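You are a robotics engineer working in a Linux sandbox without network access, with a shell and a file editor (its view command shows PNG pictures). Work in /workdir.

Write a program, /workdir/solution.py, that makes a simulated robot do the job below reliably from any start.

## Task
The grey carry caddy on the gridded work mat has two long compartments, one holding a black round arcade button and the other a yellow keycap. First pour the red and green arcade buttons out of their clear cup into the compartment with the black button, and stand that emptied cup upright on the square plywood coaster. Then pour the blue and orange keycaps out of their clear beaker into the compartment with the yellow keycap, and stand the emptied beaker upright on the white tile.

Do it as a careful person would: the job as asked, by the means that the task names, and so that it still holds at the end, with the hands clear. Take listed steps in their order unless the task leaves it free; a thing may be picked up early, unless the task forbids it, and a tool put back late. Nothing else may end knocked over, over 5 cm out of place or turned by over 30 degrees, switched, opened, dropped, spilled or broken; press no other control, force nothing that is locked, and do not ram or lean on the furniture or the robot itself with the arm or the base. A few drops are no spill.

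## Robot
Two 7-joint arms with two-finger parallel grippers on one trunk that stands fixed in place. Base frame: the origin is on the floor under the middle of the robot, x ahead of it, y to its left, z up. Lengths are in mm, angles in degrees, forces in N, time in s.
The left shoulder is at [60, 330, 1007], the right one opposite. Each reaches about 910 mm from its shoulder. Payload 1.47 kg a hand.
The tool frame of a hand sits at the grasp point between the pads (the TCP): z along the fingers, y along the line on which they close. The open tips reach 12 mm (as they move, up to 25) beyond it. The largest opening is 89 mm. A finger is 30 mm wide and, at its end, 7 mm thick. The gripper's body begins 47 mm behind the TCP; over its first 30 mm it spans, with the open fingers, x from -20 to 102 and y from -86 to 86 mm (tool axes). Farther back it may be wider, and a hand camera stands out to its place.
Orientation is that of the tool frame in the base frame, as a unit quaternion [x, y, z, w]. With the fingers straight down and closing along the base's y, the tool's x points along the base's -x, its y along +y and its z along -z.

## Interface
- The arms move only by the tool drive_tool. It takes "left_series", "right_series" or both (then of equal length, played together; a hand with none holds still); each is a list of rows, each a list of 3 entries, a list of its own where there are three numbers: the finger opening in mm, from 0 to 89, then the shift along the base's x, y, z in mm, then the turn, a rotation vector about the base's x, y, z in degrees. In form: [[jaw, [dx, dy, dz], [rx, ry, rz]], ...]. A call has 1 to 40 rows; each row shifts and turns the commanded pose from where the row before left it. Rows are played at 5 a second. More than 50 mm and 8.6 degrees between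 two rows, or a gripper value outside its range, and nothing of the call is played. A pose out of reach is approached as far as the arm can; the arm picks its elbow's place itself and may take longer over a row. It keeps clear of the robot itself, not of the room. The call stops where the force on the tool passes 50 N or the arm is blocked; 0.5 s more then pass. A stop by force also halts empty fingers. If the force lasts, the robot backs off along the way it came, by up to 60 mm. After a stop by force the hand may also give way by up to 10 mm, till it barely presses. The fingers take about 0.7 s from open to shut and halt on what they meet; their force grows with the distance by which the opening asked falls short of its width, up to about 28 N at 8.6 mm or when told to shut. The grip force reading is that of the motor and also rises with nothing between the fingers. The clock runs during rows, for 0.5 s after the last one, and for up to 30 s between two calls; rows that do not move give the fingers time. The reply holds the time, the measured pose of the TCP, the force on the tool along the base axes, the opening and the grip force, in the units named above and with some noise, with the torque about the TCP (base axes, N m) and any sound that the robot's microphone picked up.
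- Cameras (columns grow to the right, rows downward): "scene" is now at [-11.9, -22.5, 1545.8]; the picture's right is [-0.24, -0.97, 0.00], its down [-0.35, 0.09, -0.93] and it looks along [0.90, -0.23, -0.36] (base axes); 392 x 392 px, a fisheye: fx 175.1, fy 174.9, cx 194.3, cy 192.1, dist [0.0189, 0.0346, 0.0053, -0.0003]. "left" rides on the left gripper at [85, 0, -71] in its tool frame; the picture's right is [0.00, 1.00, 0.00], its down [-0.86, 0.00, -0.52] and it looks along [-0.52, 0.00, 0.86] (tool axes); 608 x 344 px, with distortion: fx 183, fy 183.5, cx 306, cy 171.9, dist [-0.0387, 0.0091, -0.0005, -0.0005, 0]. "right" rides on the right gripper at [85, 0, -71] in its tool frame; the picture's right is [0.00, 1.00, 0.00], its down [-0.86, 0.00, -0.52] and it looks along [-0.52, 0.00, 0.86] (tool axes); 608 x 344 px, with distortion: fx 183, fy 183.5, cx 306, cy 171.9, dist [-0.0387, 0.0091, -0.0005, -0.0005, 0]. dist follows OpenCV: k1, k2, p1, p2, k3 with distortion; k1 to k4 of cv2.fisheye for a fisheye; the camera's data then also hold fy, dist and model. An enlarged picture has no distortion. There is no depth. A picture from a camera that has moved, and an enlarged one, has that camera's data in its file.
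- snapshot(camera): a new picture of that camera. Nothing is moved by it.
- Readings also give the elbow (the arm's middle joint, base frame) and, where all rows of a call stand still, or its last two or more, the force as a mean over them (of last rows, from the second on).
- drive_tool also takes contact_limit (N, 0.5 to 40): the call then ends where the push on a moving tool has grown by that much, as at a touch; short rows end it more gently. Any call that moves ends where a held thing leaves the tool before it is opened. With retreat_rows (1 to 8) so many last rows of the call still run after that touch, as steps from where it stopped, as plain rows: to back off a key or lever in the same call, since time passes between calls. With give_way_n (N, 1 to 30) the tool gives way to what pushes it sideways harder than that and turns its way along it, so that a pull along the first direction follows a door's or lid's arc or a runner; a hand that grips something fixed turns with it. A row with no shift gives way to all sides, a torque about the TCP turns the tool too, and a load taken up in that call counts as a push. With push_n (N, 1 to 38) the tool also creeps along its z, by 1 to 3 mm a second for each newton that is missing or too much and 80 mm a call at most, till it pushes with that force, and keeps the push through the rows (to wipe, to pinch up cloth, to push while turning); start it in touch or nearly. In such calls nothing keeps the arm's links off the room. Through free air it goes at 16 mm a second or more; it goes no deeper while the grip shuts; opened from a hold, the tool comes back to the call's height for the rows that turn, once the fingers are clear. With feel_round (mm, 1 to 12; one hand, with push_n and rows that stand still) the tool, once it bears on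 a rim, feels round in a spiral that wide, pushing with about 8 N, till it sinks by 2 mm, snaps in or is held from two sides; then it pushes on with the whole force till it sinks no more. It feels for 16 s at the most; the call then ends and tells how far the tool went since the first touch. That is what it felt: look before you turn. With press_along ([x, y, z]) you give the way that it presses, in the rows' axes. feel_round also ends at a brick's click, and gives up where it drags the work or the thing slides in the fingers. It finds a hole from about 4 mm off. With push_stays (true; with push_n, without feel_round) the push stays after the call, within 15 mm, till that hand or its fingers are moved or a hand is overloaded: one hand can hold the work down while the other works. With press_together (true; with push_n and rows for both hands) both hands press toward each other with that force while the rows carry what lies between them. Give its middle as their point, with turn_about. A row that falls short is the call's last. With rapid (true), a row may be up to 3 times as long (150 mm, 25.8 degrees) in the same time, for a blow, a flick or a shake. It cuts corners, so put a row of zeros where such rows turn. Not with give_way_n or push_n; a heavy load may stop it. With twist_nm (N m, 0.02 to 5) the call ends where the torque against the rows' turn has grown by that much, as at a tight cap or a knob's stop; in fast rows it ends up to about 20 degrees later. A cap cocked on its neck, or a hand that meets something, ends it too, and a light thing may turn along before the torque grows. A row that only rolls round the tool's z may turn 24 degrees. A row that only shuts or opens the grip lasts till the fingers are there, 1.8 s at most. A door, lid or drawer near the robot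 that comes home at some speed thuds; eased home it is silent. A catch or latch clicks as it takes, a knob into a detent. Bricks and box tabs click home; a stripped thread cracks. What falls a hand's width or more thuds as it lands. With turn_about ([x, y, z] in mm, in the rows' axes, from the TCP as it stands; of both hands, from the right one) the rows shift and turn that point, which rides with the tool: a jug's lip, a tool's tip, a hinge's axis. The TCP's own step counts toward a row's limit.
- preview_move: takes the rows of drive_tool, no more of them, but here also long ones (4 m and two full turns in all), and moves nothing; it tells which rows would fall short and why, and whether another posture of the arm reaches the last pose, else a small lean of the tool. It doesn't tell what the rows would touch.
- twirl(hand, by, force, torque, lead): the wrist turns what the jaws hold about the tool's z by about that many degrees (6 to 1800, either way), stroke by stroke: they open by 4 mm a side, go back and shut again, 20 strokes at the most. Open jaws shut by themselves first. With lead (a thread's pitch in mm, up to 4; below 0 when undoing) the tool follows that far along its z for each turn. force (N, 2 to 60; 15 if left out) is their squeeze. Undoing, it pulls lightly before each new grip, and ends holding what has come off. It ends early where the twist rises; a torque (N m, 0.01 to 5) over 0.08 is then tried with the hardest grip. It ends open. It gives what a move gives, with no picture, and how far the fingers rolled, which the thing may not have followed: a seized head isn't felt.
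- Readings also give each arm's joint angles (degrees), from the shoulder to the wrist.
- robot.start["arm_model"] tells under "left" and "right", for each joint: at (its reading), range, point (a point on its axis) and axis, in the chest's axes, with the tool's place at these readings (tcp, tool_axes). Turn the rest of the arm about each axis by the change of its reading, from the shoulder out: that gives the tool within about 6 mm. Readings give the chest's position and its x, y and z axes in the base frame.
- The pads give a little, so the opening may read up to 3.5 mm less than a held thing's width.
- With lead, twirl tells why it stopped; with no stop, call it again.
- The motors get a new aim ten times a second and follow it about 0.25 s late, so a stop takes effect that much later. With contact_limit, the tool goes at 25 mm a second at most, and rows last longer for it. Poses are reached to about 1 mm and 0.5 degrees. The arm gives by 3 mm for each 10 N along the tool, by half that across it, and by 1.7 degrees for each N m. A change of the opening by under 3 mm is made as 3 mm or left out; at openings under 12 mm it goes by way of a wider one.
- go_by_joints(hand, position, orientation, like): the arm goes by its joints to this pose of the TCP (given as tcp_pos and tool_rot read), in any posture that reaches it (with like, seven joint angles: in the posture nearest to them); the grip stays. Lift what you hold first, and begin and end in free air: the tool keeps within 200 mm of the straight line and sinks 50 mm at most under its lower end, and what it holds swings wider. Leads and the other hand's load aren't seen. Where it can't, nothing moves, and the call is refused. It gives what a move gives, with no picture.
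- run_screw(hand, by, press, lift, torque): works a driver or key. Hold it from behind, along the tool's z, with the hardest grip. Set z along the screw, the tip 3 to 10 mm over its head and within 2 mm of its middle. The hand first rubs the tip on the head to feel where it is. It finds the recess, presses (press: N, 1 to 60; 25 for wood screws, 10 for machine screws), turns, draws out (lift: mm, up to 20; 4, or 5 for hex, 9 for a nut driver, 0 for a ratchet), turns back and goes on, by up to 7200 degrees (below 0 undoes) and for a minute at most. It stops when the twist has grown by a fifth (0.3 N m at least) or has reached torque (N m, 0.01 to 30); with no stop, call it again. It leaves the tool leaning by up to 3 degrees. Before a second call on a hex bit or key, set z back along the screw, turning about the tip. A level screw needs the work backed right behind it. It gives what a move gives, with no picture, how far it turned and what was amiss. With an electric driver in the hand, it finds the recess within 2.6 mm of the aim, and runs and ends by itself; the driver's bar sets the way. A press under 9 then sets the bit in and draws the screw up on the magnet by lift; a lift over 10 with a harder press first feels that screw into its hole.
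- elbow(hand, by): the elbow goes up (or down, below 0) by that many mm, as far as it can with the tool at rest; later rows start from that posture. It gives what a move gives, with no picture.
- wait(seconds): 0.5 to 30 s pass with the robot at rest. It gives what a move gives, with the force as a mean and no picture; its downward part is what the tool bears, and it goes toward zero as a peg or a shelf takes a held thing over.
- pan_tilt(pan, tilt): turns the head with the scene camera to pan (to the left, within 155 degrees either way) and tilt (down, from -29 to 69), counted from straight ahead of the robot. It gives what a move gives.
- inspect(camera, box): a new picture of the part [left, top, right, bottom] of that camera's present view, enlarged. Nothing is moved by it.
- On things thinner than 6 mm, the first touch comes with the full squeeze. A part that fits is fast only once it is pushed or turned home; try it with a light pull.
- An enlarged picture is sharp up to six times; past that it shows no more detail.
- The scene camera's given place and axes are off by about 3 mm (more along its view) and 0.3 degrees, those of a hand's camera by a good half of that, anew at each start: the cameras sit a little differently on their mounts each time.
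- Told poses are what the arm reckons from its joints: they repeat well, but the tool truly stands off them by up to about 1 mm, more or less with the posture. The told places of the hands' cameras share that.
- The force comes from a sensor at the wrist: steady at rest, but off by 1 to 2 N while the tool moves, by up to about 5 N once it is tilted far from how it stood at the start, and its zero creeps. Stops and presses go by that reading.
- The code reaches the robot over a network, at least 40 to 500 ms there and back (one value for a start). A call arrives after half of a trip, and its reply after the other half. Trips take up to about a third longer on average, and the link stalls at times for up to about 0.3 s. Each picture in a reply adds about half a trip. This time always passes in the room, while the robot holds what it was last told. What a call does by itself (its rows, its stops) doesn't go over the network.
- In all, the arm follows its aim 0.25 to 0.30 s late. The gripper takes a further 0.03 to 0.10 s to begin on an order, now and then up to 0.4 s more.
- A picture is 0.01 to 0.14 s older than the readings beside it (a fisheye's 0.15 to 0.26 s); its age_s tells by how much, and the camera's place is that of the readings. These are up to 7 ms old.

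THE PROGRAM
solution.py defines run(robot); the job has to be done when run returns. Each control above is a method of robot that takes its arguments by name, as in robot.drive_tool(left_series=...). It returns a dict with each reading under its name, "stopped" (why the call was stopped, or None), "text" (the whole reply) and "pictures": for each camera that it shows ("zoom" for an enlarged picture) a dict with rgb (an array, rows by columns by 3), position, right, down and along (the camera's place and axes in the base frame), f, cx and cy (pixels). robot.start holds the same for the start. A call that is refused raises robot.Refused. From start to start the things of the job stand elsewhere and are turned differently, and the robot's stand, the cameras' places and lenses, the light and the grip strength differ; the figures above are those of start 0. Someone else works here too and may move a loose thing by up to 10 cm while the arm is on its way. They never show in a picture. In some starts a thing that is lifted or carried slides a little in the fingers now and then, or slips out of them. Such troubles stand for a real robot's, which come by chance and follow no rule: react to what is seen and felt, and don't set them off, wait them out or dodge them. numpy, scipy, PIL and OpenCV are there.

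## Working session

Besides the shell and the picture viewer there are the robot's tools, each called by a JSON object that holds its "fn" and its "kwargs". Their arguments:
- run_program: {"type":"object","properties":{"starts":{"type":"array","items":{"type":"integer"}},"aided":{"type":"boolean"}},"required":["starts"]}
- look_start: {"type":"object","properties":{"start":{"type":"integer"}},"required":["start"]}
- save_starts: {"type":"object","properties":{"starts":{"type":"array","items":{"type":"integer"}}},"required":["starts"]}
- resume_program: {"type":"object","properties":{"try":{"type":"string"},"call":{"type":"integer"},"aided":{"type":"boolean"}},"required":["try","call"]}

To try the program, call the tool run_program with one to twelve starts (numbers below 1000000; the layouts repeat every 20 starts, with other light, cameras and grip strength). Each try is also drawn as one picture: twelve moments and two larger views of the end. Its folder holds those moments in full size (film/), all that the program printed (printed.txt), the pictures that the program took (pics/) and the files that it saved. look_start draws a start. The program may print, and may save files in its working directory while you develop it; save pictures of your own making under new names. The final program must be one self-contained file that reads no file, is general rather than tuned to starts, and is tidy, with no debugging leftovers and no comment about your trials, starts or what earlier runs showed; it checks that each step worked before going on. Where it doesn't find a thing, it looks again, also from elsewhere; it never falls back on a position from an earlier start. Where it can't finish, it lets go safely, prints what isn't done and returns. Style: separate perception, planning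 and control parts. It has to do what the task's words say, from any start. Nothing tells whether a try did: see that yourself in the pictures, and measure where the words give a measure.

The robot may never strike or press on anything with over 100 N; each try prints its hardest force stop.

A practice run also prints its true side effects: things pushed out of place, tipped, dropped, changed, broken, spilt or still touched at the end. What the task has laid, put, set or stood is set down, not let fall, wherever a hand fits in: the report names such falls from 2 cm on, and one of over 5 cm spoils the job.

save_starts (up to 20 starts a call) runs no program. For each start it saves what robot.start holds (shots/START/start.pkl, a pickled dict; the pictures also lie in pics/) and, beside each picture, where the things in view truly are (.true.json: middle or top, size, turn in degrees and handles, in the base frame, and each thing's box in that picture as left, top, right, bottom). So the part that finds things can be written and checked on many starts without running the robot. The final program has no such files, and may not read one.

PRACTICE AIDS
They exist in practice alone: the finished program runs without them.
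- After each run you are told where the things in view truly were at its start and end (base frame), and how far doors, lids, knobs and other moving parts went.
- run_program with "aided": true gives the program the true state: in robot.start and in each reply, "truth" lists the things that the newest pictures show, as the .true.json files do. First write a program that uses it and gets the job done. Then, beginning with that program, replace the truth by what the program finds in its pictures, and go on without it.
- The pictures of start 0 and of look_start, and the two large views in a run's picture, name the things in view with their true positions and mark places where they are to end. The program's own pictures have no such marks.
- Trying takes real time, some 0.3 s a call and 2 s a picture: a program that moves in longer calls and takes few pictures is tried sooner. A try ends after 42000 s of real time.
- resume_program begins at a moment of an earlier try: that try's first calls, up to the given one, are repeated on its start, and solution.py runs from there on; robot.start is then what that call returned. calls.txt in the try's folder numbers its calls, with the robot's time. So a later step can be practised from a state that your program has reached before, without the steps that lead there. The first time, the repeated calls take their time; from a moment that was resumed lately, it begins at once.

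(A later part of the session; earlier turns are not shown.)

```bash
cd /workdir && cat src/d_control.py; cat src/z_dev.py
```

```text
# ======================================================================================
# Control
# ======================================================================================

ATTEMPTS = 4
SQUEEZE = 16.0          # how far under a vessel's width the fingers are told to close
TOUCH = 3.0             # the push, in N, that counts as a touch
HEAD_BOX = [96, 96, 296, 296]
Vantage = namedtuple("Vantage", "pan tilt ahead inward")
VANTAGES = (Vantage(0.0, 45.0, 0.0, 0.0), Vantage(20.0, 40.0, 0.0, 180.0),
            Vantage(-20.0, 40.0, 120.0, -60.0), Vantage(0.0, 58.0, -60.0, -150.0))


class Trouble(Exception):
    """A step did not go as it should."""


class Link:
    """The robot, together with its latest readings."""

    def __init__(self, robot):
        self.robot, self.readings = robot, dict(robot.start)

    def call(self, control, **arguments):
        try:
            reply = getattr(self.robot, control)(**arguments)
        except self.robot.Refused as refusal:
            raise Trouble(f"{control} was refused: {refusal}") from refusal
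        self.readings.update(reply)
        return reply

    def view(self, camera):
        return View(self.call("snapshot", camera=camera)["pictures"][camera], camera != "scene")

    def enlarged(self, camera, box):
        return View(self.call("inspect", camera=camera, box=box)["pictures"]["zoom"])


class Hand:
    """One arm with its gripper and camera."""

    def __init__(self, link, side):
        self.link, self.side, self.arm = link, side, Arm(link.robot.start, side)
        self.jaw, self.vessel, self.hold = OPEN, None, None

    def reading(self, name):
        return self.link.readings[f"{self.side}_{name}"]

    @property
    def pose(self):
        return Pose(np.array(self.reading("tcp_pos")), Rotation.from_quat(self.reading("tool_rot")).as_matrix())

    @property
    def load(self):
        """The pose of the held vessel's foot."""
        return Pose(self.pose.p + self.pose.R @ self.hold.p, self.pose.R @ self.hold.R)

    @property
    def parked(self):
        return np.linalg.norm(self.pose.p - lookout_pose(self.arm).p) < 20.0

    def planner(self, scene):
        balls = load_balls(self.vessel, self.hold) if self.vessel else hand_balls(OPEN)
        return Planner(self.arm, scene, self.pose, self.reading("joint angles"), balls)

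    def rows(self, path, step, turn_step):
        rows = []
        for first, second in itertools.pairwise([self.pose] + path):
            shift, twist = second.p - first.p, turn_between(first.R, second.R)
            count = int(max(np.linalg.norm(shift) / step, np.linalg.norm(twist) / turn_step)) + 1
            rows += [[self.jaw, (shift / count).tolist(), (twist / count).tolist()]] * count
        return rows

    def move(self, path, step=30.0, turn_step=6.0, **options):
        """Drive through the poses with the load kept in hand; returns why it stopped early, if it did."""
        rows, stopped = self.rows(path, step, turn_step), None
        while rows and not stopped:
            stopped = self.link.call("drive_tool", **{f"{self.side}_series": rows[:40]}, **options)["stopped"]
            rows = rows[40:]
            if self.vessel and not self.grips(self.vessel):
                name, self.vessel = self.vessel.name, None
                raise Trouble(f"the {name} is no longer between the fingers")
        return stopped

    def follow(self, path, **options):
        """Drive through the poses, and make sure that the last is reached."""
        stopped = self.move(path, **options)
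        if stopped:
            raise Trouble(f"the {self.side} hand was stopped ({stopped})")
        if np.linalg.norm(self.pose.p - path[-1].p) > 12.0:
            raise Trouble(f"the {self.side} hand fell short of its aim")

    def reachable(self, paths):
        """The first of the ranked paths that the robot itself finds in reach."""
        for path in paths[:8]:
            rows = self.rows(path, 250.0, 60.0)
            if "every row is in reach" in self.link.call("preview_move", **{f"{self.side}_series": rows})["text"]:
                return path
        raise Trouble(f"there is no free way for the {self.side} hand")

    def go_by_joints(self, pose):
        self.link.call("go_by_joints", hand=self.side, position=pose.p.tolist(),
                       orientation=Rotation.from_matrix(pose.R).as_quat().tolist(),
                       like=self.arm.easy_posture(pose).tolist())

    def set_jaw(self, opening):
        self.jaw = opening
        self.link.call("drive_tool", **{f"{self.side}_series": [[opening, [0.0] * 3, [0.0] * 3]] * 3})

    def grips(self, vessel):
        return -12.0 < self.reading("opening") - vessel.width < 5.0 and self.reading("opening") > self.jaw + 3.0

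    def grip(self, vessel):
        self.set_jaw(vessel.width - SQUEEZE)
        if not self.grips(vessel):
            raise Trouble(f"the fingers did not close on the {vessel.name}")
        self.vessel, self.hold = vessel, usual_hold(vessel)

    def let_go(self):
        """Open the fingers and draw them back the way they point."""
        self.vessel = None
        self.set_jaw(OPEN)
        if self.reading("opening") < OPEN - 4.0:
            self.set_jaw(OPEN)
        self.move([backed_off(self.pose, STAND_OFF)], step=15.0)

    def view(self):
        return self.link.view(self.side)

    def view_with_load(self):
        """A picture, from which the vessel's seat in the fingers is measured anew."""
        view = self.view()
        self.hold = find_hold(view, self.vessel, self.pose, self.hold)
        return view


class Job:
    """The steps of the job, each with its check."""

    def __init__(self, robot):
        self.link, self.scene = Link(robot), Scene()
        self.hands = [Hand(self.link, side) for side in ("left", "right")]
        self.poured, self.stood, self.origins = set(), set(), {}

    # ---- looking round

    def overview(self, vantage):
        """Pictures of the bench from the head and from each parked hand."""
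        self.link.call("pan_tilt", pan=vantage.pan, tilt=vantage.tilt)
        views = [self.link.enlarged("scene", HEAD_BOX)]
        for hand in (hand for hand in self.hands if hand.parked):
            if vantage.ahead or vantage.inward:
                hand.move([lookout_pose(hand.arm, vantage.ahead, vantage.inward)])
            views.append(hand.view())
            if not hand.parked:
                hand.move([lookout_pose(hand.arm)])
        return views

    def search(self, name, finder, first=()):
        """What the finder finds, in the first sets of views or else from one vantage after another."""
        for views in itertools.chain(first, map(self.overview, VANTAGES)):
            found = finder(views)
            if found is not None:
                return found
        raise Trouble(f"the {name} was not found")

    def locate_caddy(self, first=()):
        self.scene.caddy = self.search("caddy", lambda views: find_caddy(views, self.scene.table), first)

    def locate_pad(self, pad, first=()):
        self.scene.pads[pad] = self.search(pad.name, lambda views: find_pad(views, pad, self.scene.table), first)

    def locate_vessel(self, task, near=None, first=()):
        def finder(views):
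            if task in self.poured:
                return find_vessel(views, task.vessel, near[2], near, filled=False)
            return find_vessel(views, task.vessel, self.scene.table)

        self.scene.vessels[task.vessel] = self.search(f"upright {task.vessel.name}", finder, first)

    def locate_compartments(self, views):
        """Tell the compartments apart, by the head's view or else by looking into each with a hand."""
        caddy = self.scene.caddy
        black = find_black_side(views, caddy)
        if black is None:
            black = find_black_side([self.look_into(side) for side in (1, -1)], caddy)
        if black is None:
            raise Trouble("the black button and the yellow keycap were not found in the caddy")
        self.scene.compartments = {"black": black, "yellow": -black}

    def look_into(self, side):
        """An enlarged picture of a compartment's floor."""
        caddy = self.scene.caddy
        hand = self.hand_for(caddy.to_base((0.0, side * Caddy.HALF_WIDTH, 0.0)))
        hand.follow(hand.reachable(hand.planner(self.scene).to_compartment_view(side)))
        corners = caddy.to_base(lattice((-170.0, 170.0), (0.0, side * 120.0), (0.0, 30.0)))
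        view = self.link.enlarged(hand.side, hand.view().box(corners))
        self.park(hand)
        return view

    def views_from_above(self, hand, point):
        """Views of a point from close by and above, each taken only when it is asked for."""
        for distance, elevation in ((290.0, 55.0), (330.0, 80.0)):
            hand.follow(hand.reachable(hand.planner(self.scene).to_view_from_above(point, distance, elevation)))
            view = hand.view()
            self.park(hand)
            yield [view]

    def survey(self):
        """Measure the bench's height and find all things of the job."""
        pairs = []
        for hand in self.hands:
            hand.go_by_joints(lookout_pose(hand.arm, inward=180.0))
            inner = hand.view()
            hand.follow([lookout_pose(hand.arm)])
            pairs.append((inner, hand.view()))
        self.scene.table = find_table(pairs)
        self.link.call("pan_tilt", pan=VANTAGES[0].pan, tilt=VANTAGES[0].tilt)
        views = [self.link.enlarged("scene", HEAD_BOX), *pairs[0], *pairs[1]]
        self.locate_caddy([views])
        for task in TASKS:
            self.locate_vessel(task, first=[views])
            self.locate_pad(task.pad, [views])
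        self.locate_compartments(views[:1])

    def hand_for(self, point):
        return self.hands[0 if point[1] > self.scene.caddy.centre[1] else 1]

    def park(self, hand):
        """Take an empty hand up and away, to its lookout."""
        if not hand.parked:
            hand.move([at_height(hand.pose, max(hand.pose.p[2], self.scene.table + 330.0))])
            hand.go_by_joints(lookout_pose(hand.arm))

    # ---- picking up

    def approach(self, hand, task):
        """Bring the open fingers round the vessel, looking on the way; False if it was not where expected."""
        vessel, aim = task.vessel, self.scene.vessels[task.vessel]
        path = hand.reachable(hand.planner(self.scene).to_grasp(vessel))
        hand.follow(path[:-1])
        grasp = path[-1]
        for way, tolerance in ((STAND_OFF, 25.0), (55.0, 9.0), (0.0, 9.0)):
            touched = way < STAND_OFF and hand.move([backed_off(grasp, way)], step=8.0, contact_limit=TOUCH + 2.0)
            foot = find_vessel([hand.view()], vessel, aim[2], aim, filled=task not in self.poured)
            if touched or foot is None or level_gap(foot, aim) > tolerance:
                hand.follow([backed_off(grasp, STAND_OFF)], step=15.0)
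                if foot is None:
                    raise Trouble(f"the {vessel.name} is not where it was")
                self.scene.vessels[vessel] = foot
                return False
            grasp, aim = shifted(grasp, foot - aim), foot
            self.scene.vessels[vessel] = foot
        return True

    def pick_up(self, hand, task):
        if not any(self.approach(hand, task) for _ in range(ATTEMPTS)):
            raise Trouble(f"the {task.vessel.name} could not be reached")
        hand.grip(task.vessel)
        self.origins[task.vessel] = self.scene.vessels.pop(task.vessel)
        hand.follow([shifted(hand.pose, 40.0 * UP)], step=10.0)
        hand.view_with_load()

    # ---- pouring

    def carry(self, hand, leg):
        """Follow a part of a path; False if the caddy or the vessel's seat turn out to have changed."""
        caddy, hold = self.scene.caddy, hand.hold
        hand.follow(leg)
        hand.view_with_load()
        self.locate_caddy()
        corners = lattice((-Caddy.HALF_LENGTH, Caddy.HALF_LENGTH), (0.0,), (0.0,))
        return max(np.abs(caddy.to_base(corners) - self.scene.caddy.to_base(corners)).max(),
                   np.linalg.norm(hand.hold.p - hold.p)) < 8.0

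    def bring_over(self, hand, task, tilt):
        """Carry the vessel over its compartment; returns the poses that tip it, the present one first."""
        side = self.scene.compartments[task.marker]
        for _ in range(ATTEMPTS):
            path = hand.reachable(hand.planner(self.scene).to_pour(task.vessel, hand.hold, side, tilt))
            if self.carry(hand, path[:1]) and self.carry(hand, path[1:3]):
                return path[2:]
        raise Trouble(f"the {task.vessel.name} could not be brought over its compartment")

    def tip(self, hand, poses, shakes):
        """Tip the vessel through the poses, and back the same way from wherever it got."""
        try:
            hand.follow(poses[1:], turn_step=4.0)
            if shakes:
                hand.follow([shifted(poses[-1], -12.0 * hand.load.R[:, 2]), poses[-1]] * shakes)
            self.link.call("wait", seconds=1.0)
        finally:
            if hand.vessel:
                upright = hand.load.R[2, 2]
                hand.follow([pose for pose in poses[:0:-1] if (pose.R @ hand.hold.R)[2, 2] > upright + 0.05] + poses[:1])

    def pour(self, hand, task):
        for tilt, shakes in ((125, 0), (140, 3), (125, 6)):
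            self.tip(hand, self.bring_over(hand, task, tilt), shakes)
            if not holds_pieces(hand.view_with_load(), task.vessel, hand.load):
                self.poured.add(task)
                return
        raise Trouble(f"a piece stays in the {task.vessel.name}")

    def missing_pieces(self, task):
        """The colours of the poured pieces that a look into the compartment does not show."""
        side = self.scene.compartments[task.marker]
        view = self.look_into(side)
        return [colour for colour in task.vessel.contents if piece_evidence(view, self.scene.caddy, side, colour) < 0.05]

    # ---- setting down

    def hover_over(self, hand, pad):
        """Bring the vessel just over the pad's middle, looking on the way; False if it was not where expected."""
        aim = self.scene.pads[pad]
        path = hand.reachable(hand.planner(self.scene).to_set_down(hand.hold, aim))
        hand.follow(path[:-2])
        for tolerance in (25.0, 9.0):
            spot = find_pad([hand.view_with_load()], pad, self.scene.table, aim)
            if spot is None or level_gap(spot, aim) > tolerance:
                hand.follow(path[-3:-2], step=15.0)
                if spot is None:
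                    self.locate_pad(pad)
                else:
                    self.scene.pads[pad] = spot
                return False
            self.scene.pads[pad] = aim = spot
            hand.follow([pose_holding(hand.hold, spot + LAST_GAP * UP, azimuth_of(path[-1]))], step=15.0)
        return True

    def set_down(self, hand, spot):
        """Lower the vessel till it touches, and only then let go."""
        vessel, above = hand.vessel, hand.pose
        touched = hand.move([shifted(above, -(LAST_GAP + 15.0) * UP)], step=2.0, contact_limit=TOUCH)
        if not touched or hand.load.p[2] > spot[2] + 12.0:
            hand.follow([above], step=15.0)
            raise Trouble(f"the {vessel.name} did not touch down where it should")
        self.scene.vessels[vessel] = spot
        hand.let_go()

    def stand(self, hand, task):
        scene, vessel, pad = self.scene, task.vessel, task.pad
        if not any(self.hover_over(hand, pad) for _ in range(ATTEMPTS)):
            raise Trouble(f"the {pad.name} could not be reached")
        spot = scene.pads[pad]
        self.set_down(hand, spot)
        view = hand.view()
        foot = self.search(f"upright {vessel.name}",
                           lambda views: find_vessel(views, vessel, spot[2], spot, filled=False, reach=30.0),
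                           itertools.chain([[view]], self.views_from_above(hand, spot)))
        uncovered = find_pad([view], pad, scene.table, spot)
        if uncovered is not None and level_gap(uncovered, spot) > 12.0:
            scene.pads[pad] = uncovered
        scene.vessels[vessel] = foot
        if level_gap(foot, scene.pads[pad]) > pad.side / 2 - vessel.foot:
            raise Trouble(f"the {vessel.name} stands off the middle of the {pad.name}")
        self.stood.add(task)

    # ---- the whole job

    def recover(self, hand, task):
        """After a trouble: get the hand clear and, if it is empty, find the vessel again."""
        if hand.vessel:
            hand.move([shifted(hand.pose, 30.0 * UP)], step=15.0)
            return
        near = self.scene.vessels.pop(task.vessel, None)
        if near is None:
            near = np.append(hand.load.p[:2], self.scene.table)
        if not hand.parked:
            hand.let_go()
        self.park(hand)
        self.locate_caddy()
        self.locate_vessel(task, near, self.views_from_above(hand, near) if task in self.poured else ())

    def do(self, task):
        hand = self.hand_for(self.scene.vessels[task.vessel])
        for attempts_left in reversed(range(ATTEMPTS)):
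            try:
                if not hand.vessel:
                    self.pick_up(hand, task)
                if task not in self.poured:
                    self.pour(hand, task)
                self.stand(hand, task)
                break
            except Trouble as trouble:
                if not attempts_left:
                    raise
                print(f"Trying again, because {trouble}.")
                self.recover(hand, task)
        self.park(hand)
        for colour in self.missing_pieces(task):
            print(f"Not confirmed: the {colour} piece is not seen in the compartment with the {task.marker} one.")

    def withdraw(self, hand):
        """Put back what the hand still holds, and take the hand away."""
        if hand.vessel:
            spot = self.origins[hand.vessel]
            hand.follow(hand.reachable(hand.planner(self.scene).to_set_down(hand.hold, spot))[:-1])
            self.set_down(hand, spot)
        elif self.scene.caddy and not hand.parked:
            hand.let_go()
        if self.scene.caddy:
            self.park(hand)

    def report(self):
        for task in TASKS:
            if task not in self.poured:
                print(f"Not done: pouring the {task.vessel.name} into the compartment with the {task.marker} piece.")
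            if task not in self.stood:
                print(f"Not done: standing the {task.vessel.name} on the {task.pad.name}.")


def run(robot):
    job = Job(robot)
    try:
        job.survey()
        for task in TASKS:
            job.do(task)
    except Trouble as trouble:
        print(f"Giving up, because {trouble}.")
        for hand in job.hands:
            try:
                job.withdraw(hand)
            except Trouble as further:
                print(f"The {hand.side} hand stays where it is, because {further}.")
    job.report()

# ---- development wrapper
import json, sys, traceback
TRUTH = {}
class Recorder:
    def __init__(s, robot):
        s.r, s.start, s.Refused, s.n = robot, robot.start, robot.Refused, 0
        s.log = open('log.jsonl', 'w'); s.note(robot.start)
    def note(s, rep):
        for t in rep.get('truth') or []:
            if t['name'] == 'caddy':
                both = sorted([u for u in rep['truth'] if u['name'] == 'caddy'], key=lambda u: u['top'][1])
                if len(both) == 2: TRUTH['caddy'] = dict(enumerate(both))
            else: TRUTH[t['name']] = t
    def __getattr__(s, name):
        def call(**kw):
            s.n += 1
            stack = [f'{f.name}:{f.lineno}' for f in traceback.extract_stack()[:-2] if f.filename == __file__ or 'solution' in f.filename]
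            try: rep = getattr(s.r, name)(**kw)
            except s.Refused as e:
                s.log.write(json.dumps(dict(n=s.n, call=name, stack=stack, refused=str(e))) + '\n'); s.log.flush(); raise
            s.note(rep)
            d = {k: v for k, v in rep.items() if k not in ('pictures', 'text')}
            d['extra'] = [l for l in rep['text'].split('\n') if not l.startswith(('left_', 'right_', 'chest', 'head', 'time_s', 'stopped')) and 'joints allow' not in l]
            d.update(n=s.n, call=name, stack=stack, args={k: (len(v) if 'series' in k else v) for k, v in kw.items()}, cams=list(rep.get('pictures') or {}))
            s.log.write(json.dumps(d, default=lambda o: np.asarray(o).tolist()) + '\n'); s.log.flush()
            return rep
        return call
DEBUG = {}
def _traced(name):
    f = globals()[name]
    def g(*a, **k):
        DEBUG.clear(); r = f(*a, **k)
        v = r.p if isinstance(r, Pose) else np.r_[r.centre, r.yaw] if isinstance(r, Caddy) else r
        what = [getattr(x, 'name', x) for x in a if isinstance(x, (Vessel, Pad, str, int))]
        REC.log.write(json.dumps(dict(n=REC.n, call='see', fn=name, what=what, result=v, debug=DEBUG, stack=[], args={}), default=lambda o: np.asarray(o).tolist()) + '\n')
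        return r
    globals()[name] = g
for _n in ('find_table', 'find_caddy', 'find_pad', 'find_vessel', 'find_hold', 'holds_pieces', 'find_black_side', 'piece_evidence'): _traced(_n)
_run = run
def run(robot):
    global REC
    REC = Recorder(robot)
    try: _run(REC)
    finally: REC.log.close()
```

```bash
cd /workdir && cat showlog.py; python3 showlog.py runs/009_start21 | grep -i "see\|stop" | cut -c1-220; ls runs/009_start21 runs/009_start21/film | head -40; cat runs/009_start21/printed.txt
```

```text
import sys,json,numpy as np
for l in open(sys.argv[1]+'/log.jsonl'):
    d=json.loads(l)
    if len(sys.argv)>2 and not (int(sys.argv[2])<=d['n']<=int(sys.argv[3])): continue
    st='>'.join(s for s in d['stack'] if s.split(':')[0] not in ('run','call','drive','do'))
    if d['call']=='see': print('   see',d['fn'],d['what'],np.round(d['result'],1) if isinstance(d['result'],(list,float)) else d['result'],d['debug']); continue
    if d['call'] in('snapshot','inspect'): continue
    if 'refused' in d: print(d['n'],d['call'],st,'REFUSED',d['refused']); continue
    h='left' if 'left_series' in d['args'] or d['args'].get('hand')=='left' or d['args'].get('camera')=='left' else 'right'
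    if d['call']=='preview_move': print(d['n'],'preview',st,' '.join(d['extra'])[:150]); continue
    print(d['n'],d['call'],st,h[0],d.get('time_s'),d.get(h+'_tcp_pos'),np.round(d.get(h+'_joint angles',[])).astype(int).tolist(),d.get(h+'_opening'),d.get(h+'_wrist_force'),d.get('stopped'),[e[:120] for e in d['extra'] if e and not e.startswith(('truth','picture'))][:3])
   see find_table [] 811.0 {}
   see find_caddy [] [658. -54. 811.  -1.] {'score': 0.3900870084762573}
   see find_vessel ['cup'] [ 614. -333.  811.] {'score': [1.0, 0.53], 'z': 4.0}
   see find_pad ['coaster'] [ 577.5 -446.5  816. ] {'score': [0.69, 0.58, 0.28, 0.74, 0.72]}
   see find_vessel ['beaker'] [628. 208. 811.] {'score': [1.0, 0.36], 'z': 4.0}
   see find_pad ['tile'] [519.  352.5 818. ] {'score': [0.69, 0.77, 0.76, 0.56, 0.51]}
   see piece_evidence [1, 'black'] 0.2 {}
   see piece_evidence [1, 'yellow'] 0.9 {}
   see piece_evidence [-1, 'black'] 1.0 {}
   see piece_evidence [-1, 'yellow'] 0.0 {}
   see find_black_side [] -1 {'score': -1.64}
   see find_vessel ['cup'] [ 613. -331.  811.] {'score': [1.0, 0.47], 'z': 0.0}
   see find_vessel ['cup'] [ 612. -332.  811.] {'score': [1.0, 0.41], 'z': 2.0}
   see find_vessel ['cup'] [ 615. -331.  811.] {'score': [1.0, 0.38], 'z': 2.0}
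   see find_hold ['cup'] [42.4  0.  47.4] {'score': 0.42, 'change': [0.0, 0.0, -1.0, 0.0]}
   see find_hold ['cup'] [42.4  0.  47.4] {'score': 0.42, 'change': [0.0, 0.0, -1.0, 0.0]}
   see find_caddy [] [ 6.74e+02 -5.60e+01  8.11e+02 -5.00e-01] {'score': 0.3893668055534363}
   see find_hold ['cup'] [42.4  0.  47.4] {'score': 0.42, 'change': [0.0, 0.0, -1.0, 0.0]}
   see find_caddy [] [ 6.74e+02 -5.60e+01  8.11e+02 -5.00e-01] {'score': 0.3884457051753998}
   see find_hold ['cup'] [42.4 -1.  48.4] {'score': 0.43, 'change': [0.0, -1.0, 0.0, 0.0]}
   see find_caddy [] [674. -56. 811.   0.] {'score': 0.3605061173439026}
   see find_hold ['cup'] [33.9  1.  40.9] {'score': 0.41, 'change': [-10.0, 1.0, -6.0, 2.0]}
   see holds_pieces ['cup'] False {'share': [0.0, 0.0]}
   see find_hold ['cup'] [34.2  1.  40.5] {'score': 0.45, 'change': [-10.0, 1.0, -6.0, 2.5]}
   see find_pad ['coaster'] [ 577.5 -445.   816. ] {'score': [0.75]}
   see find_hold ['cup'] [33.2  1.  41.5] {'score': 0.4, 'change': [-11.0, 1.0, -5.0, 2.5]}
   see find_pad ['coaster'] [ 577.5 -445.   816. ] {'score': [0.68]}
49 drive_tool stand:1111>set_down:1099>move:843 r 82.2 [570.7, -449.5, 868.9] [-5, 9, -17, 133, 88, 36, 57] 70.0 [0.5, -0.6, 0.1] stopped in row 14 (right hand): the force on the tool changed by as much as was asked; the
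   see find_vessel ['cup'] [ 583.5 -442.   816. ] {'score': [1.0, 0.34], 'z': -2.0}
   see find_pad ['coaster'] [ 577.5 -446.5  816. ] {'score': [0.45]}
   see piece_evidence [-1, 'red'] 0.7 {}
   see piece_evidence [-1, 'green'] 1.0 {}
   see find_vessel ['beaker'] [629. 210. 811.] {'score': [1.0, 0.43], 'z': 2.0}
   see find_vessel ['beaker'] [630. 210. 811.] {'score': [1.0, 0.51], 'z': 2.0}
   see find_vessel ['beaker'] [632. 210. 811.] {'score': [1.0, 0.5], 'z': 2.0}
   see find_hold ['beaker'] [48.5  0.  54.5] {'score': 0.62, 'change': [-1.0, 0.0, -1.0, 0.0]}
   see find_hold ['beaker'] [49.4 -1.  51.6] {'score': 0.57, 'change': [-1.0, -1.0, -3.0, 1.0]}
   see find_caddy [] [672. -56. 811.  -1.] {'score': 0.36817044019699097}
   see find_hold ['beaker'] [50.4 -1.  50.4] {'score': 0.54, 'change': [-2.0, -1.0, -2.0, 3.5]}
   see find_caddy [] [ 6.72e+02 -5.60e+01  8.11e+02 -5.00e-01] {'score': 0.33434122800827026}
   see find_hold ['beaker'] [49.4 -1.  49.6] {'score': 0.54, 'change': [-1.0, -1.0, -5.0, 1.0]}
   see holds_pieces ['beaker'] False {'share': [0.0, 0.0]}
   see find_hold ['beaker'] [48.6 -1.  52.4] {'score': 0.59, 'change': [0.0, -1.0, -4.0, -1.0]}
   see find_pad ['tile'] [519.5 351.5 818. ] {'score': [0.7]}
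   see find_hold ['beaker'] [49.6 -1.  54.4] {'score': 0.6, 'change': [1.0, -1.0, -2.0, -1.0]}
   see find_pad ['tile'] [520. 351. 818.] {'score': [0.69]}
93 drive_tool stand:1111>set_down:1099>move:843 l 151.6 [518.9, 353.0, 894.3] [7, -6, -18, 145, 76, 30, 67] 68.0 [0.7, -0.1, 0.2] stopped in row 13 (left hand): the force on the tool changed by as much as was asked; the 
   see find_vessel ['beaker'] [521. 350. 818.] {'score': [1.0, 0.5], 'z': 2.0}
   see find_pad ['tile'] [519.  351.5 818. ] {'score': [0.75]}
   see piece_evidence [1, 'blue'] 0.6 {}
   see piece_evidence [1, 'orange'] 0.7 {}
runs/009_start21:
calls.txt
film
film.png
log.jsonl
pics
printed.txt
solution.py

runs/009_start21/film:
00_0s.png
01_16s.png
02_28s.png
03_40s.png
04_51s.png
05_70s.png
06_88s.png
07_102s.png
08_116s.png
09_139s.png
10_155s.png
11_169s.png
```

```bash
cd /workdir && python3 showlog.py runs/009_start22 | grep -i "see\|stop" | cut -c1-220; ls runs/009_start22/pics | grep png | tr '\n' ' '; ls runs
```

```text
   see find_table [] 810.0 {}
   see find_caddy [] [ 700. -190.  810.    0.] {'score': 0.4184897541999817}
   see find_vessel ['cup'] [ 655. -470.  810.] {'score': [1.0, 0.56], 'z': 0.0}
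   see find_pad ['coaster'] [ 521.  -633.5  815. ] {'score': [0.28, 0.38, 0.29, 0.31, 0.44]}
   see find_vessel ['beaker'] [668.  69. 810.] {'score': [1.0, 0.34], 'z': 2.0}
   see find_pad ['tile'] [529.5  50.  817. ] {'score': [0.64, 0.71, 0.68, 0.6, 0.46]}
   see piece_evidence [1, 'black'] 0.2 {}
   see piece_evidence [1, 'yellow'] 0.8 {}
   see piece_evidence [-1, 'black'] 0.2 {}
   see piece_evidence [-1, 'yellow'] 0.0 {}
   see find_black_side [] -1 {'score': -0.89}
   see find_vessel ['cup'] [ 659. -468.  810.] {'score': [1.0, 0.44], 'z': 2.0}
   see find_vessel ['cup'] [ 658. -468.  810.] {'score': [1.0, 0.5], 'z': 4.0}
   see find_vessel ['cup'] [ 659. -469.  810.] {'score': [1.0, 0.35], 'z': 4.0}
   see find_hold ['cup'] [42.4  1.  44.4] {'score': 0.36, 'change': [0.0, 1.0, -4.0, 0.0]}
   see find_hold ['cup'] [42.4  0.  43.4] {'score': 0.32, 'change': [0.0, 0.0, -5.0, 0.0]}
   see find_caddy [] [ 700. -188.  810.    0.] {'score': 0.43165677785873413}
   see find_hold ['cup'] [42.4 -1.  43.4] {'score': 0.36, 'change': [0.0, -1.0, -5.0, 0.0]}
   see find_caddy [] [ 700. -188.  810.    0.] {'score': 0.3937404751777649}
   see find_hold ['cup'] [42.4  0.  43.4] {'score': 0.41, 'change': [0.0, 0.0, -5.0, 0.0]}
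   see holds_pieces ['cup'] False {'share': [0.0, 0.0]}
   see find_hold ['cup'] [41.4 -1.  45.4] {'score': 0.44, 'change': [-1.0, -1.0, -3.0, 0.0]}
   see find_pad ['coaster'] [ 525.  -633.5  815. ] {'score': [0.63]}
   see find_hold ['cup'] [42.7  0.  45.2] {'score': 0.34, 'change': [1.0, 0.0, -4.0, -1.0]}
   see find_pad ['coaster'] [ 525.  -633.5  815. ] {'score': [0.41]}
43 drive_tool stand:1111>set_down:1099>move:843 r 80.4 [524.5, -633.9, 879.8] [-18, 13, -23, 126, 81, 35, 67] 74.0 [1.1, 0.5, 1.0] stopped in row 13 (right hand): the force on the tool changed by as much as was asked; th
   see find_vessel ['cup'] [ 526.  -634.5  815. ] {'score': [1.0, 0.4], 'z': 4.0}
   see find_pad ['coaster'] None {'score': [0.29]}
   see piece_evidence [-1, 'red'] 0.7 {}
   see piece_evidence [-1, 'green'] 0.7 {}
   see find_vessel ['beaker'] [672.  67. 810.] {'score': [1.0, 0.47], 'z': 2.0}
   see find_vessel ['beaker'] [671.  68. 810.] {'score': [1.0, 0.52], 'z': 4.0}
   see find_vessel ['beaker'] [672.  66. 810.] {'score': [1.0, 0.55], 'z': 2.0}
   see find_hold ['beaker'] [45.4 -1.  56.6] {'score': 0.61, 'change': [-5.0, -1.0, 2.0, 1.0]}
   see find_hold ['beaker'] [47.2 -1.  54.7] {'score': 0.53, 'change': [-4.0, -1.0, 1.0, 2.0]}
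   see find_caddy [] [ 702. -190.  810.    0.] {'score': 0.5680088996887207}
   see find_hold ['beaker'] [46.5 -1.  55.5] {'score': 0.54, 'change': [-3.0, -1.0, 0.0, 0.0]}
   see find_caddy [] [ 700. -190.  810.    0.] {'score': 0.5164663195610046}
   see find_hold ['beaker'] [47.  -1.  52.8] {'score': 0.53, 'change': [-5.0, -1.0, 0.0, 3.0]}
   see holds_pieces ['beaker'] False {'share': [0.0, 0.0]}
   see find_hold ['beaker'] [48.  -1.  51.8] {'score': 0.62, 'change': [-4.0, -1.0, -1.0, 3.0]}
   see find_pad ['tile'] [531.  45. 817.] {'score': [0.64]}
   see find_hold ['beaker'] [46.6 -2.  58.4] {'score': 0.59, 'change': [-2.0, -2.0, 2.0, -1.0]}
   see find_pad ['tile'] [531.  44. 817.] {'score': [0.56]}
87 drive_tool stand:1111>set_down:1099>move:843 l 152.6 [529.8, 51.1, 892.1] [28, 8, 1, 131, 83, 22, 72] 69.6 [0.0, 0.2, 0.1] stopped in row 14 (left hand): the force on the tool changed by as much as was asked; the comm
   see find_vessel ['beaker'] [530.  50. 817.] {'score': [1.0, 0.47], 'z': 4.0}
   see find_pad ['tile'] [530.  47. 817.] {'score': [0.72]}
   see piece_evidence [1, 'blue'] 0.1 {}
   see piece_evidence [1, 'orange'] 0.9 {}
000_left.png 000_right.png 000_scene.png 003_left.png 005_left.png 008_right.png 010_right.png 013_zoom.png 017_right.png 019_right.png 022_right.png 025_right.png 029_right.png 031_zoom.png 032_left.png 035_right.png 037_zoom.png 038_left.png 045_right.png 049_right.png 051_right.png 057_right.png 064_right.png 065_zoom.png 071_left.png 073_left.png 076_left.png 079_left.png 083_left.png 085_zoom.png 086_right.png 088_left.png 091_zoom.png 092_right.png 099_left.png 102_left.png 104_left.png 110_left.png 117_left.png 118_zoom.png 002_start1
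003_start12
004_start12
005_start0
005_start1
005_start2
005_start3
005_start4
005_start5
006_start6
007_start7
008_start10
008_start11
008_start13
008_start14
008_start15
008_start16
008_start17
008_start18
008_start19
008_start20
008_start8
008_start9
009_start21
009_start22
```

View /workdir/runs/009_start22/film.png

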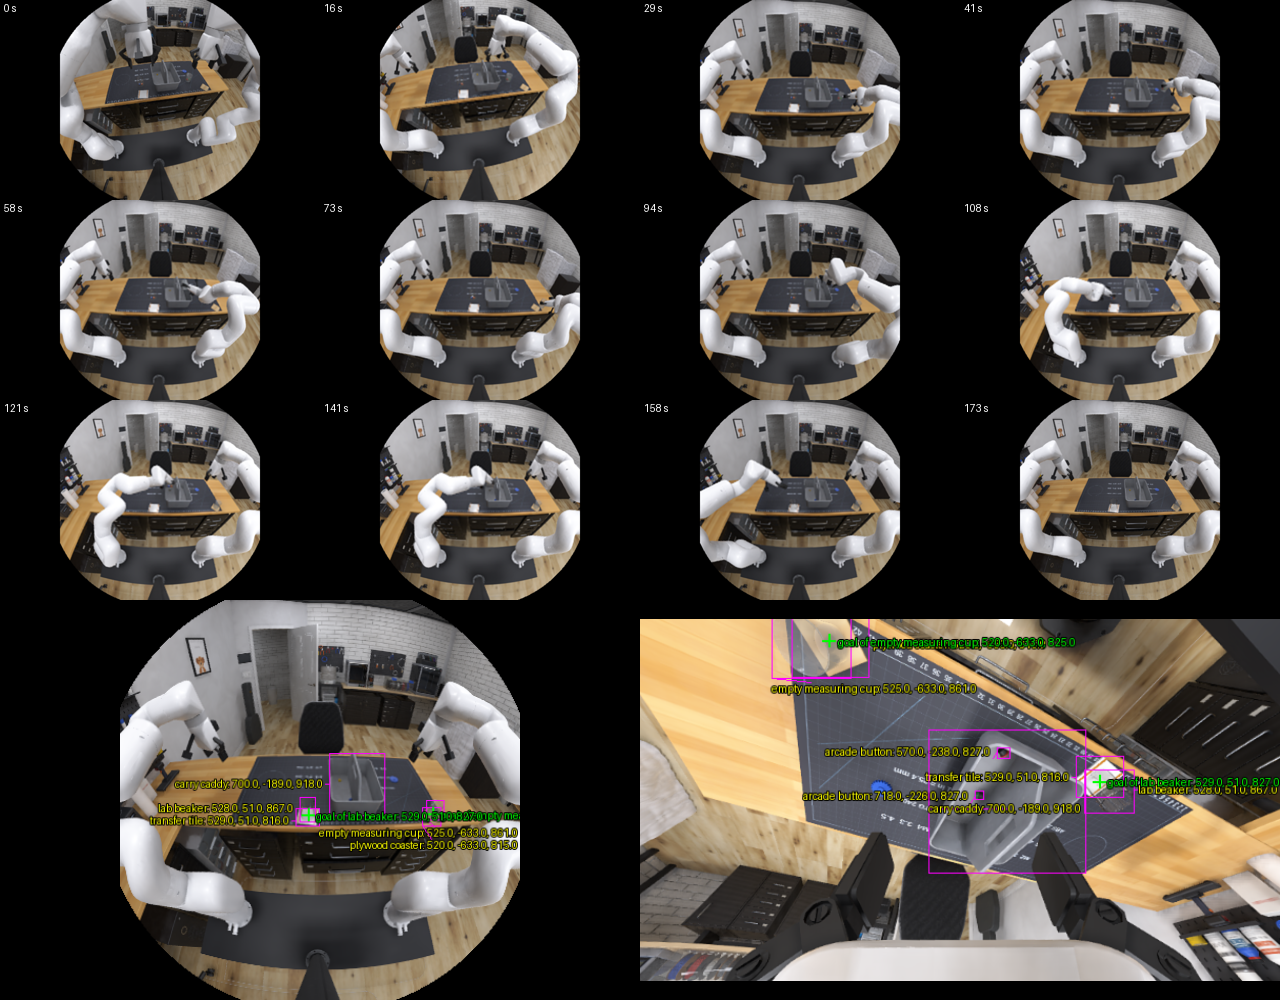

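```bash
cd /workdir && cat mont.py; cd runs/009_start22/pics && python3 /workdir/mont.py a 3 008_right.png 010_right.png 013_zoom.png 045_right.png 049_right.png 057_right.png 065_zoom.png 118_zoom.png 051_right.png; ls /workdir/view | head
```

```text
import sys
from PIL import Image, ImageDraw
out, cols = sys.argv[1], int(sys.argv[2]); fs = sys.argv[3:]
ims=[Image.open(f).convert('RGB') for f in fs]
w=max(i.width for i in ims); h=max(i.height for i in ims)
W=Image.new('RGB',(w*cols,h*((len(ims)+cols-1)//cols)))
for k,(i,f) in enumerate(zip(ims,fs)):
    ImageDraw.Draw(i).text((3,3),'/'.join(f.split('/')[-3:]).replace('/pics','').replace('.png',''),fill=(255,255,0))
    W.paste(i,(w*(k%cols),h*(k//cols)))
W.save(out)
a.png
m0.png
m1.pngTraceback (most recent call last):
    format = EXTENSION[ext]
             ~~~~~~~~~^^^^^
KeyError: ''

The above exception was the direct cause of the following exception:

Traceback (most recent call last):
  File "/workdir/mont.py", line 10, in <module>
    W.save(out)
    ~~~~~~^^^^^
ValueError: unknown file extension: 
```

```bash
cd /workdir/runs/009_start22/pics && python3 /workdir/mont.py /workdir/view/a.png 3 008_right.png 010_right.png 013_zoom.png 045_right.png 049_right.png 057_right.png 065_zoom.png 118_zoom.png 051_right.png
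```

```text
(no output)
```

View /workdir/view/a.png

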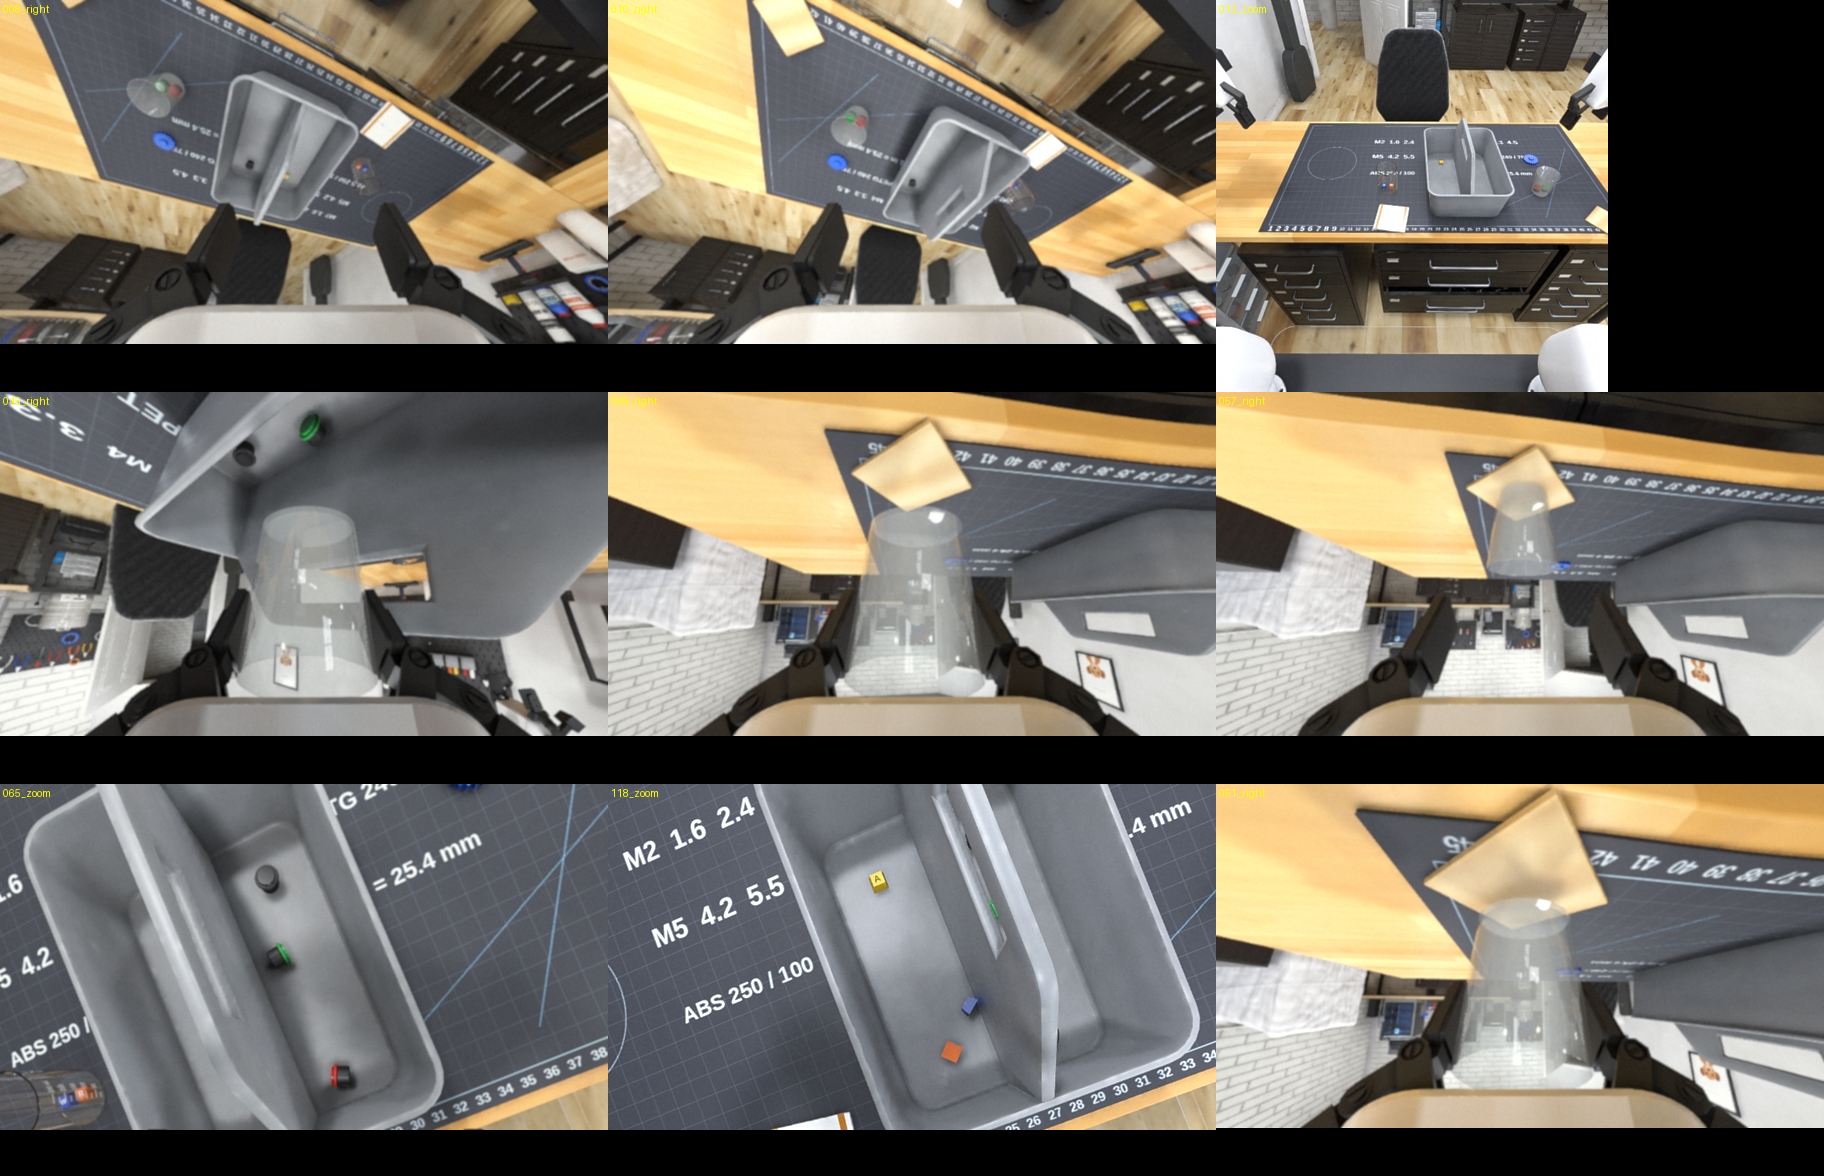

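```bash
cd /workdir && cat data.py harness.py; cat /tmp/t6.py | head -40; head -c 1500 runs/009_start22/calls.txt; nproc
```

```text
import json,glob,os,numpy as np
from PIL import Image
from scipy.spatial.transform import Rotation as Rot
NAMES = {'cup':'empty measuring cup','beaker':'lab beaker','coaster':'plywood coaster','tile':'transfer tile'}
class Shot(dict):
    def pic(s):
        d=json.load(open(s['path']+'.json')); d['rgb']=np.array(Image.open(s['path']+'.png').convert('RGB'))
        for k in ('position','right','down','along'): d[k]=np.array(d[k])
        return d
def shots(run):
    files=sorted(f[:-4] for f in glob.glob(run+'/pics/*.png') if not os.path.basename(f).startswith('000') and os.path.exists(f[:-4]+'.json'))
    out=[]; state={}; T={}
    for l in open(run+'/log.jsonl'):
        d=json.loads(l); state.update({k:v for k,v in d.items() if k.startswith(('left_','right_','time'))})
        fresh={}
        for t in d.get('truth') or []: fresh.setdefault(t['name'],[]).append(t)
        for k,v in fresh.items():
            if k!='caddy' or len(v)==2: T[k]=v
        for c in d.get('cams',[]):
            if len(out)>=len(files): break
            st=[s.split(':')[0] for s in d['stack']]
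            out.append(Shot(path=files[len(out)],n=d['n'],cam=d['args']['camera'],zoom=c=='zoom',stack=st,lines=d['stack'],state=dict(state),T=dict(T),fresh=fresh,run=run))
    return out
def tool(s,h=None):
    h=h or s['cam']; return np.array(s['state'][h+'_tcp_pos']),Rot.from_quat(s['state'][h+'_tool_rot']).as_matrix()
import time
from data import *
DEBUG={}
exec(open('/workdir/src/a_head.py').read()+open('/workdir/src/b_see.py').read()+open('/workdir/src/c_plan.py').read())
np.set_printoptions(precision=1,suppress=True,linewidth=220)
def V(s): return View(s.pic(), s['cam']!='scene' and not s['zoom'])
def tcaddy(s): return np.r_[np.mean([t['top'][:2] for t in s['T']['caddy']],axis=0),813]
def tpos(s,thing): return np.array(s['T'][NAMES[thing.name]][0]['centre'])
RUNS=sorted(r for r in glob.glob('/workdir/runs/*') if os.path.exists(r+'/log.jsonl'))
import sys; sys.path.insert(0,'/workdir')
from harness import *
for r in RUNS:
    S=shots(r); N={s['n']:s for s in S}; o=[]
    for pad,ns in ((COASTER,(31,33,37)),(TILE,(69,71,75))):
        for n in ns:
            s=N[n]; t=tpos(s,pad); p=find_pad([V(s)],pad,813.,t+[30,40,0]); a=unit(tool(s)[1][:,2]*[1,1,0])
            o+=[np.round([(p-t)@a,(p-t)@tool(s)[1][:,1]]).astype(int),DEBUG['score'][0]]
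    for ns in ((20,21),(58,60)):
        c=find_caddy([V(N[n]) for n in ns],813.); o+=['|',c.centre[:2]-tcaddy(S[2])[:2],c.yaw,round(DEBUG['score'],2)]
    print(r[14:].ljust(12),*o)
1 6.6 s go_by_joints
2 6.7 s snapshot
3 8.8 s drive_tool
4 8.9 s snapshot
5 15.8 s go_by_joints
6 15.9 s snapshot
7 17.8 s drive_tool
8 17.9 s snapshot
9 22.2 s pan_tilt
10 22.3 s inspect
11 25.9 s preview_move
12 28.8 s drive_tool
13 28.9 s snapshot
14 31.8 s drive_tool
15 31.9 s snapshot
16 34.9 s drive_tool
17 35.0 s snapshot
18 36.9 s drive_tool
19 38.5 s drive_tool
20 38.6 s snapshot
21 39.8 s preview_move
22 41.2 s drive_tool
23 41.3 s snapshot
24 43.1 s pan_tilt
25 43.2 s inspect
26 43.4 s snapshot
27 46.5 s drive_tool
28 46.6 s snapshot
29 48.3 s pan_tilt
30 48.4 s inspect
31 48.6 s snapshot
32 57.9 s drive_tool
33 59.2 s drive_tool
34 60.8 s wait
35 67.6 s drive_tool
36 67.7 s snapshot
37 68.6 s preview_move
38 72.8 s drive_tool
39 72.9 s snapshot
40 75.5 s drive_tool
41 75.6 s snapshot
42 77.2 s drive_tool
43 80.4 s drive_tool
44 81.8 s drive_tool
45 84.0 s drive_tool
46 84.1 s snapshot
47 86.4 s drive_tool
48 88.1 s go_by_joints
49 88.2 s preview_move
50 93.7 s drive_tool
51 93.8 s snapshot
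52 94.0 s inspect
53 95.1 s drive_tool
54 97.9 s go_by_joints
55 98.1 s preview_move
56 101.5 s drive_tool
57 101.6 s snapshot
58 104.5 s drive_tool
59 104.6 s snapshot
60 107.6 s drive_tool
61 107.7 s snapshot
62 109.5 s drive_tool
63 111.2 s drive_tool
64 111.3 s snapshot
65 112.4 s preview_move
66 113.9 s drive_tool
67 114.0 s snapshot
68 115.6 s pan_tilt
69 115.7 s inspect
70 115.9 s snapshot
71 119.1 s drive_tool
72 119.2 s snapshot
73 121.1 s pan_tilt
74 121.2 s inspect
752
```

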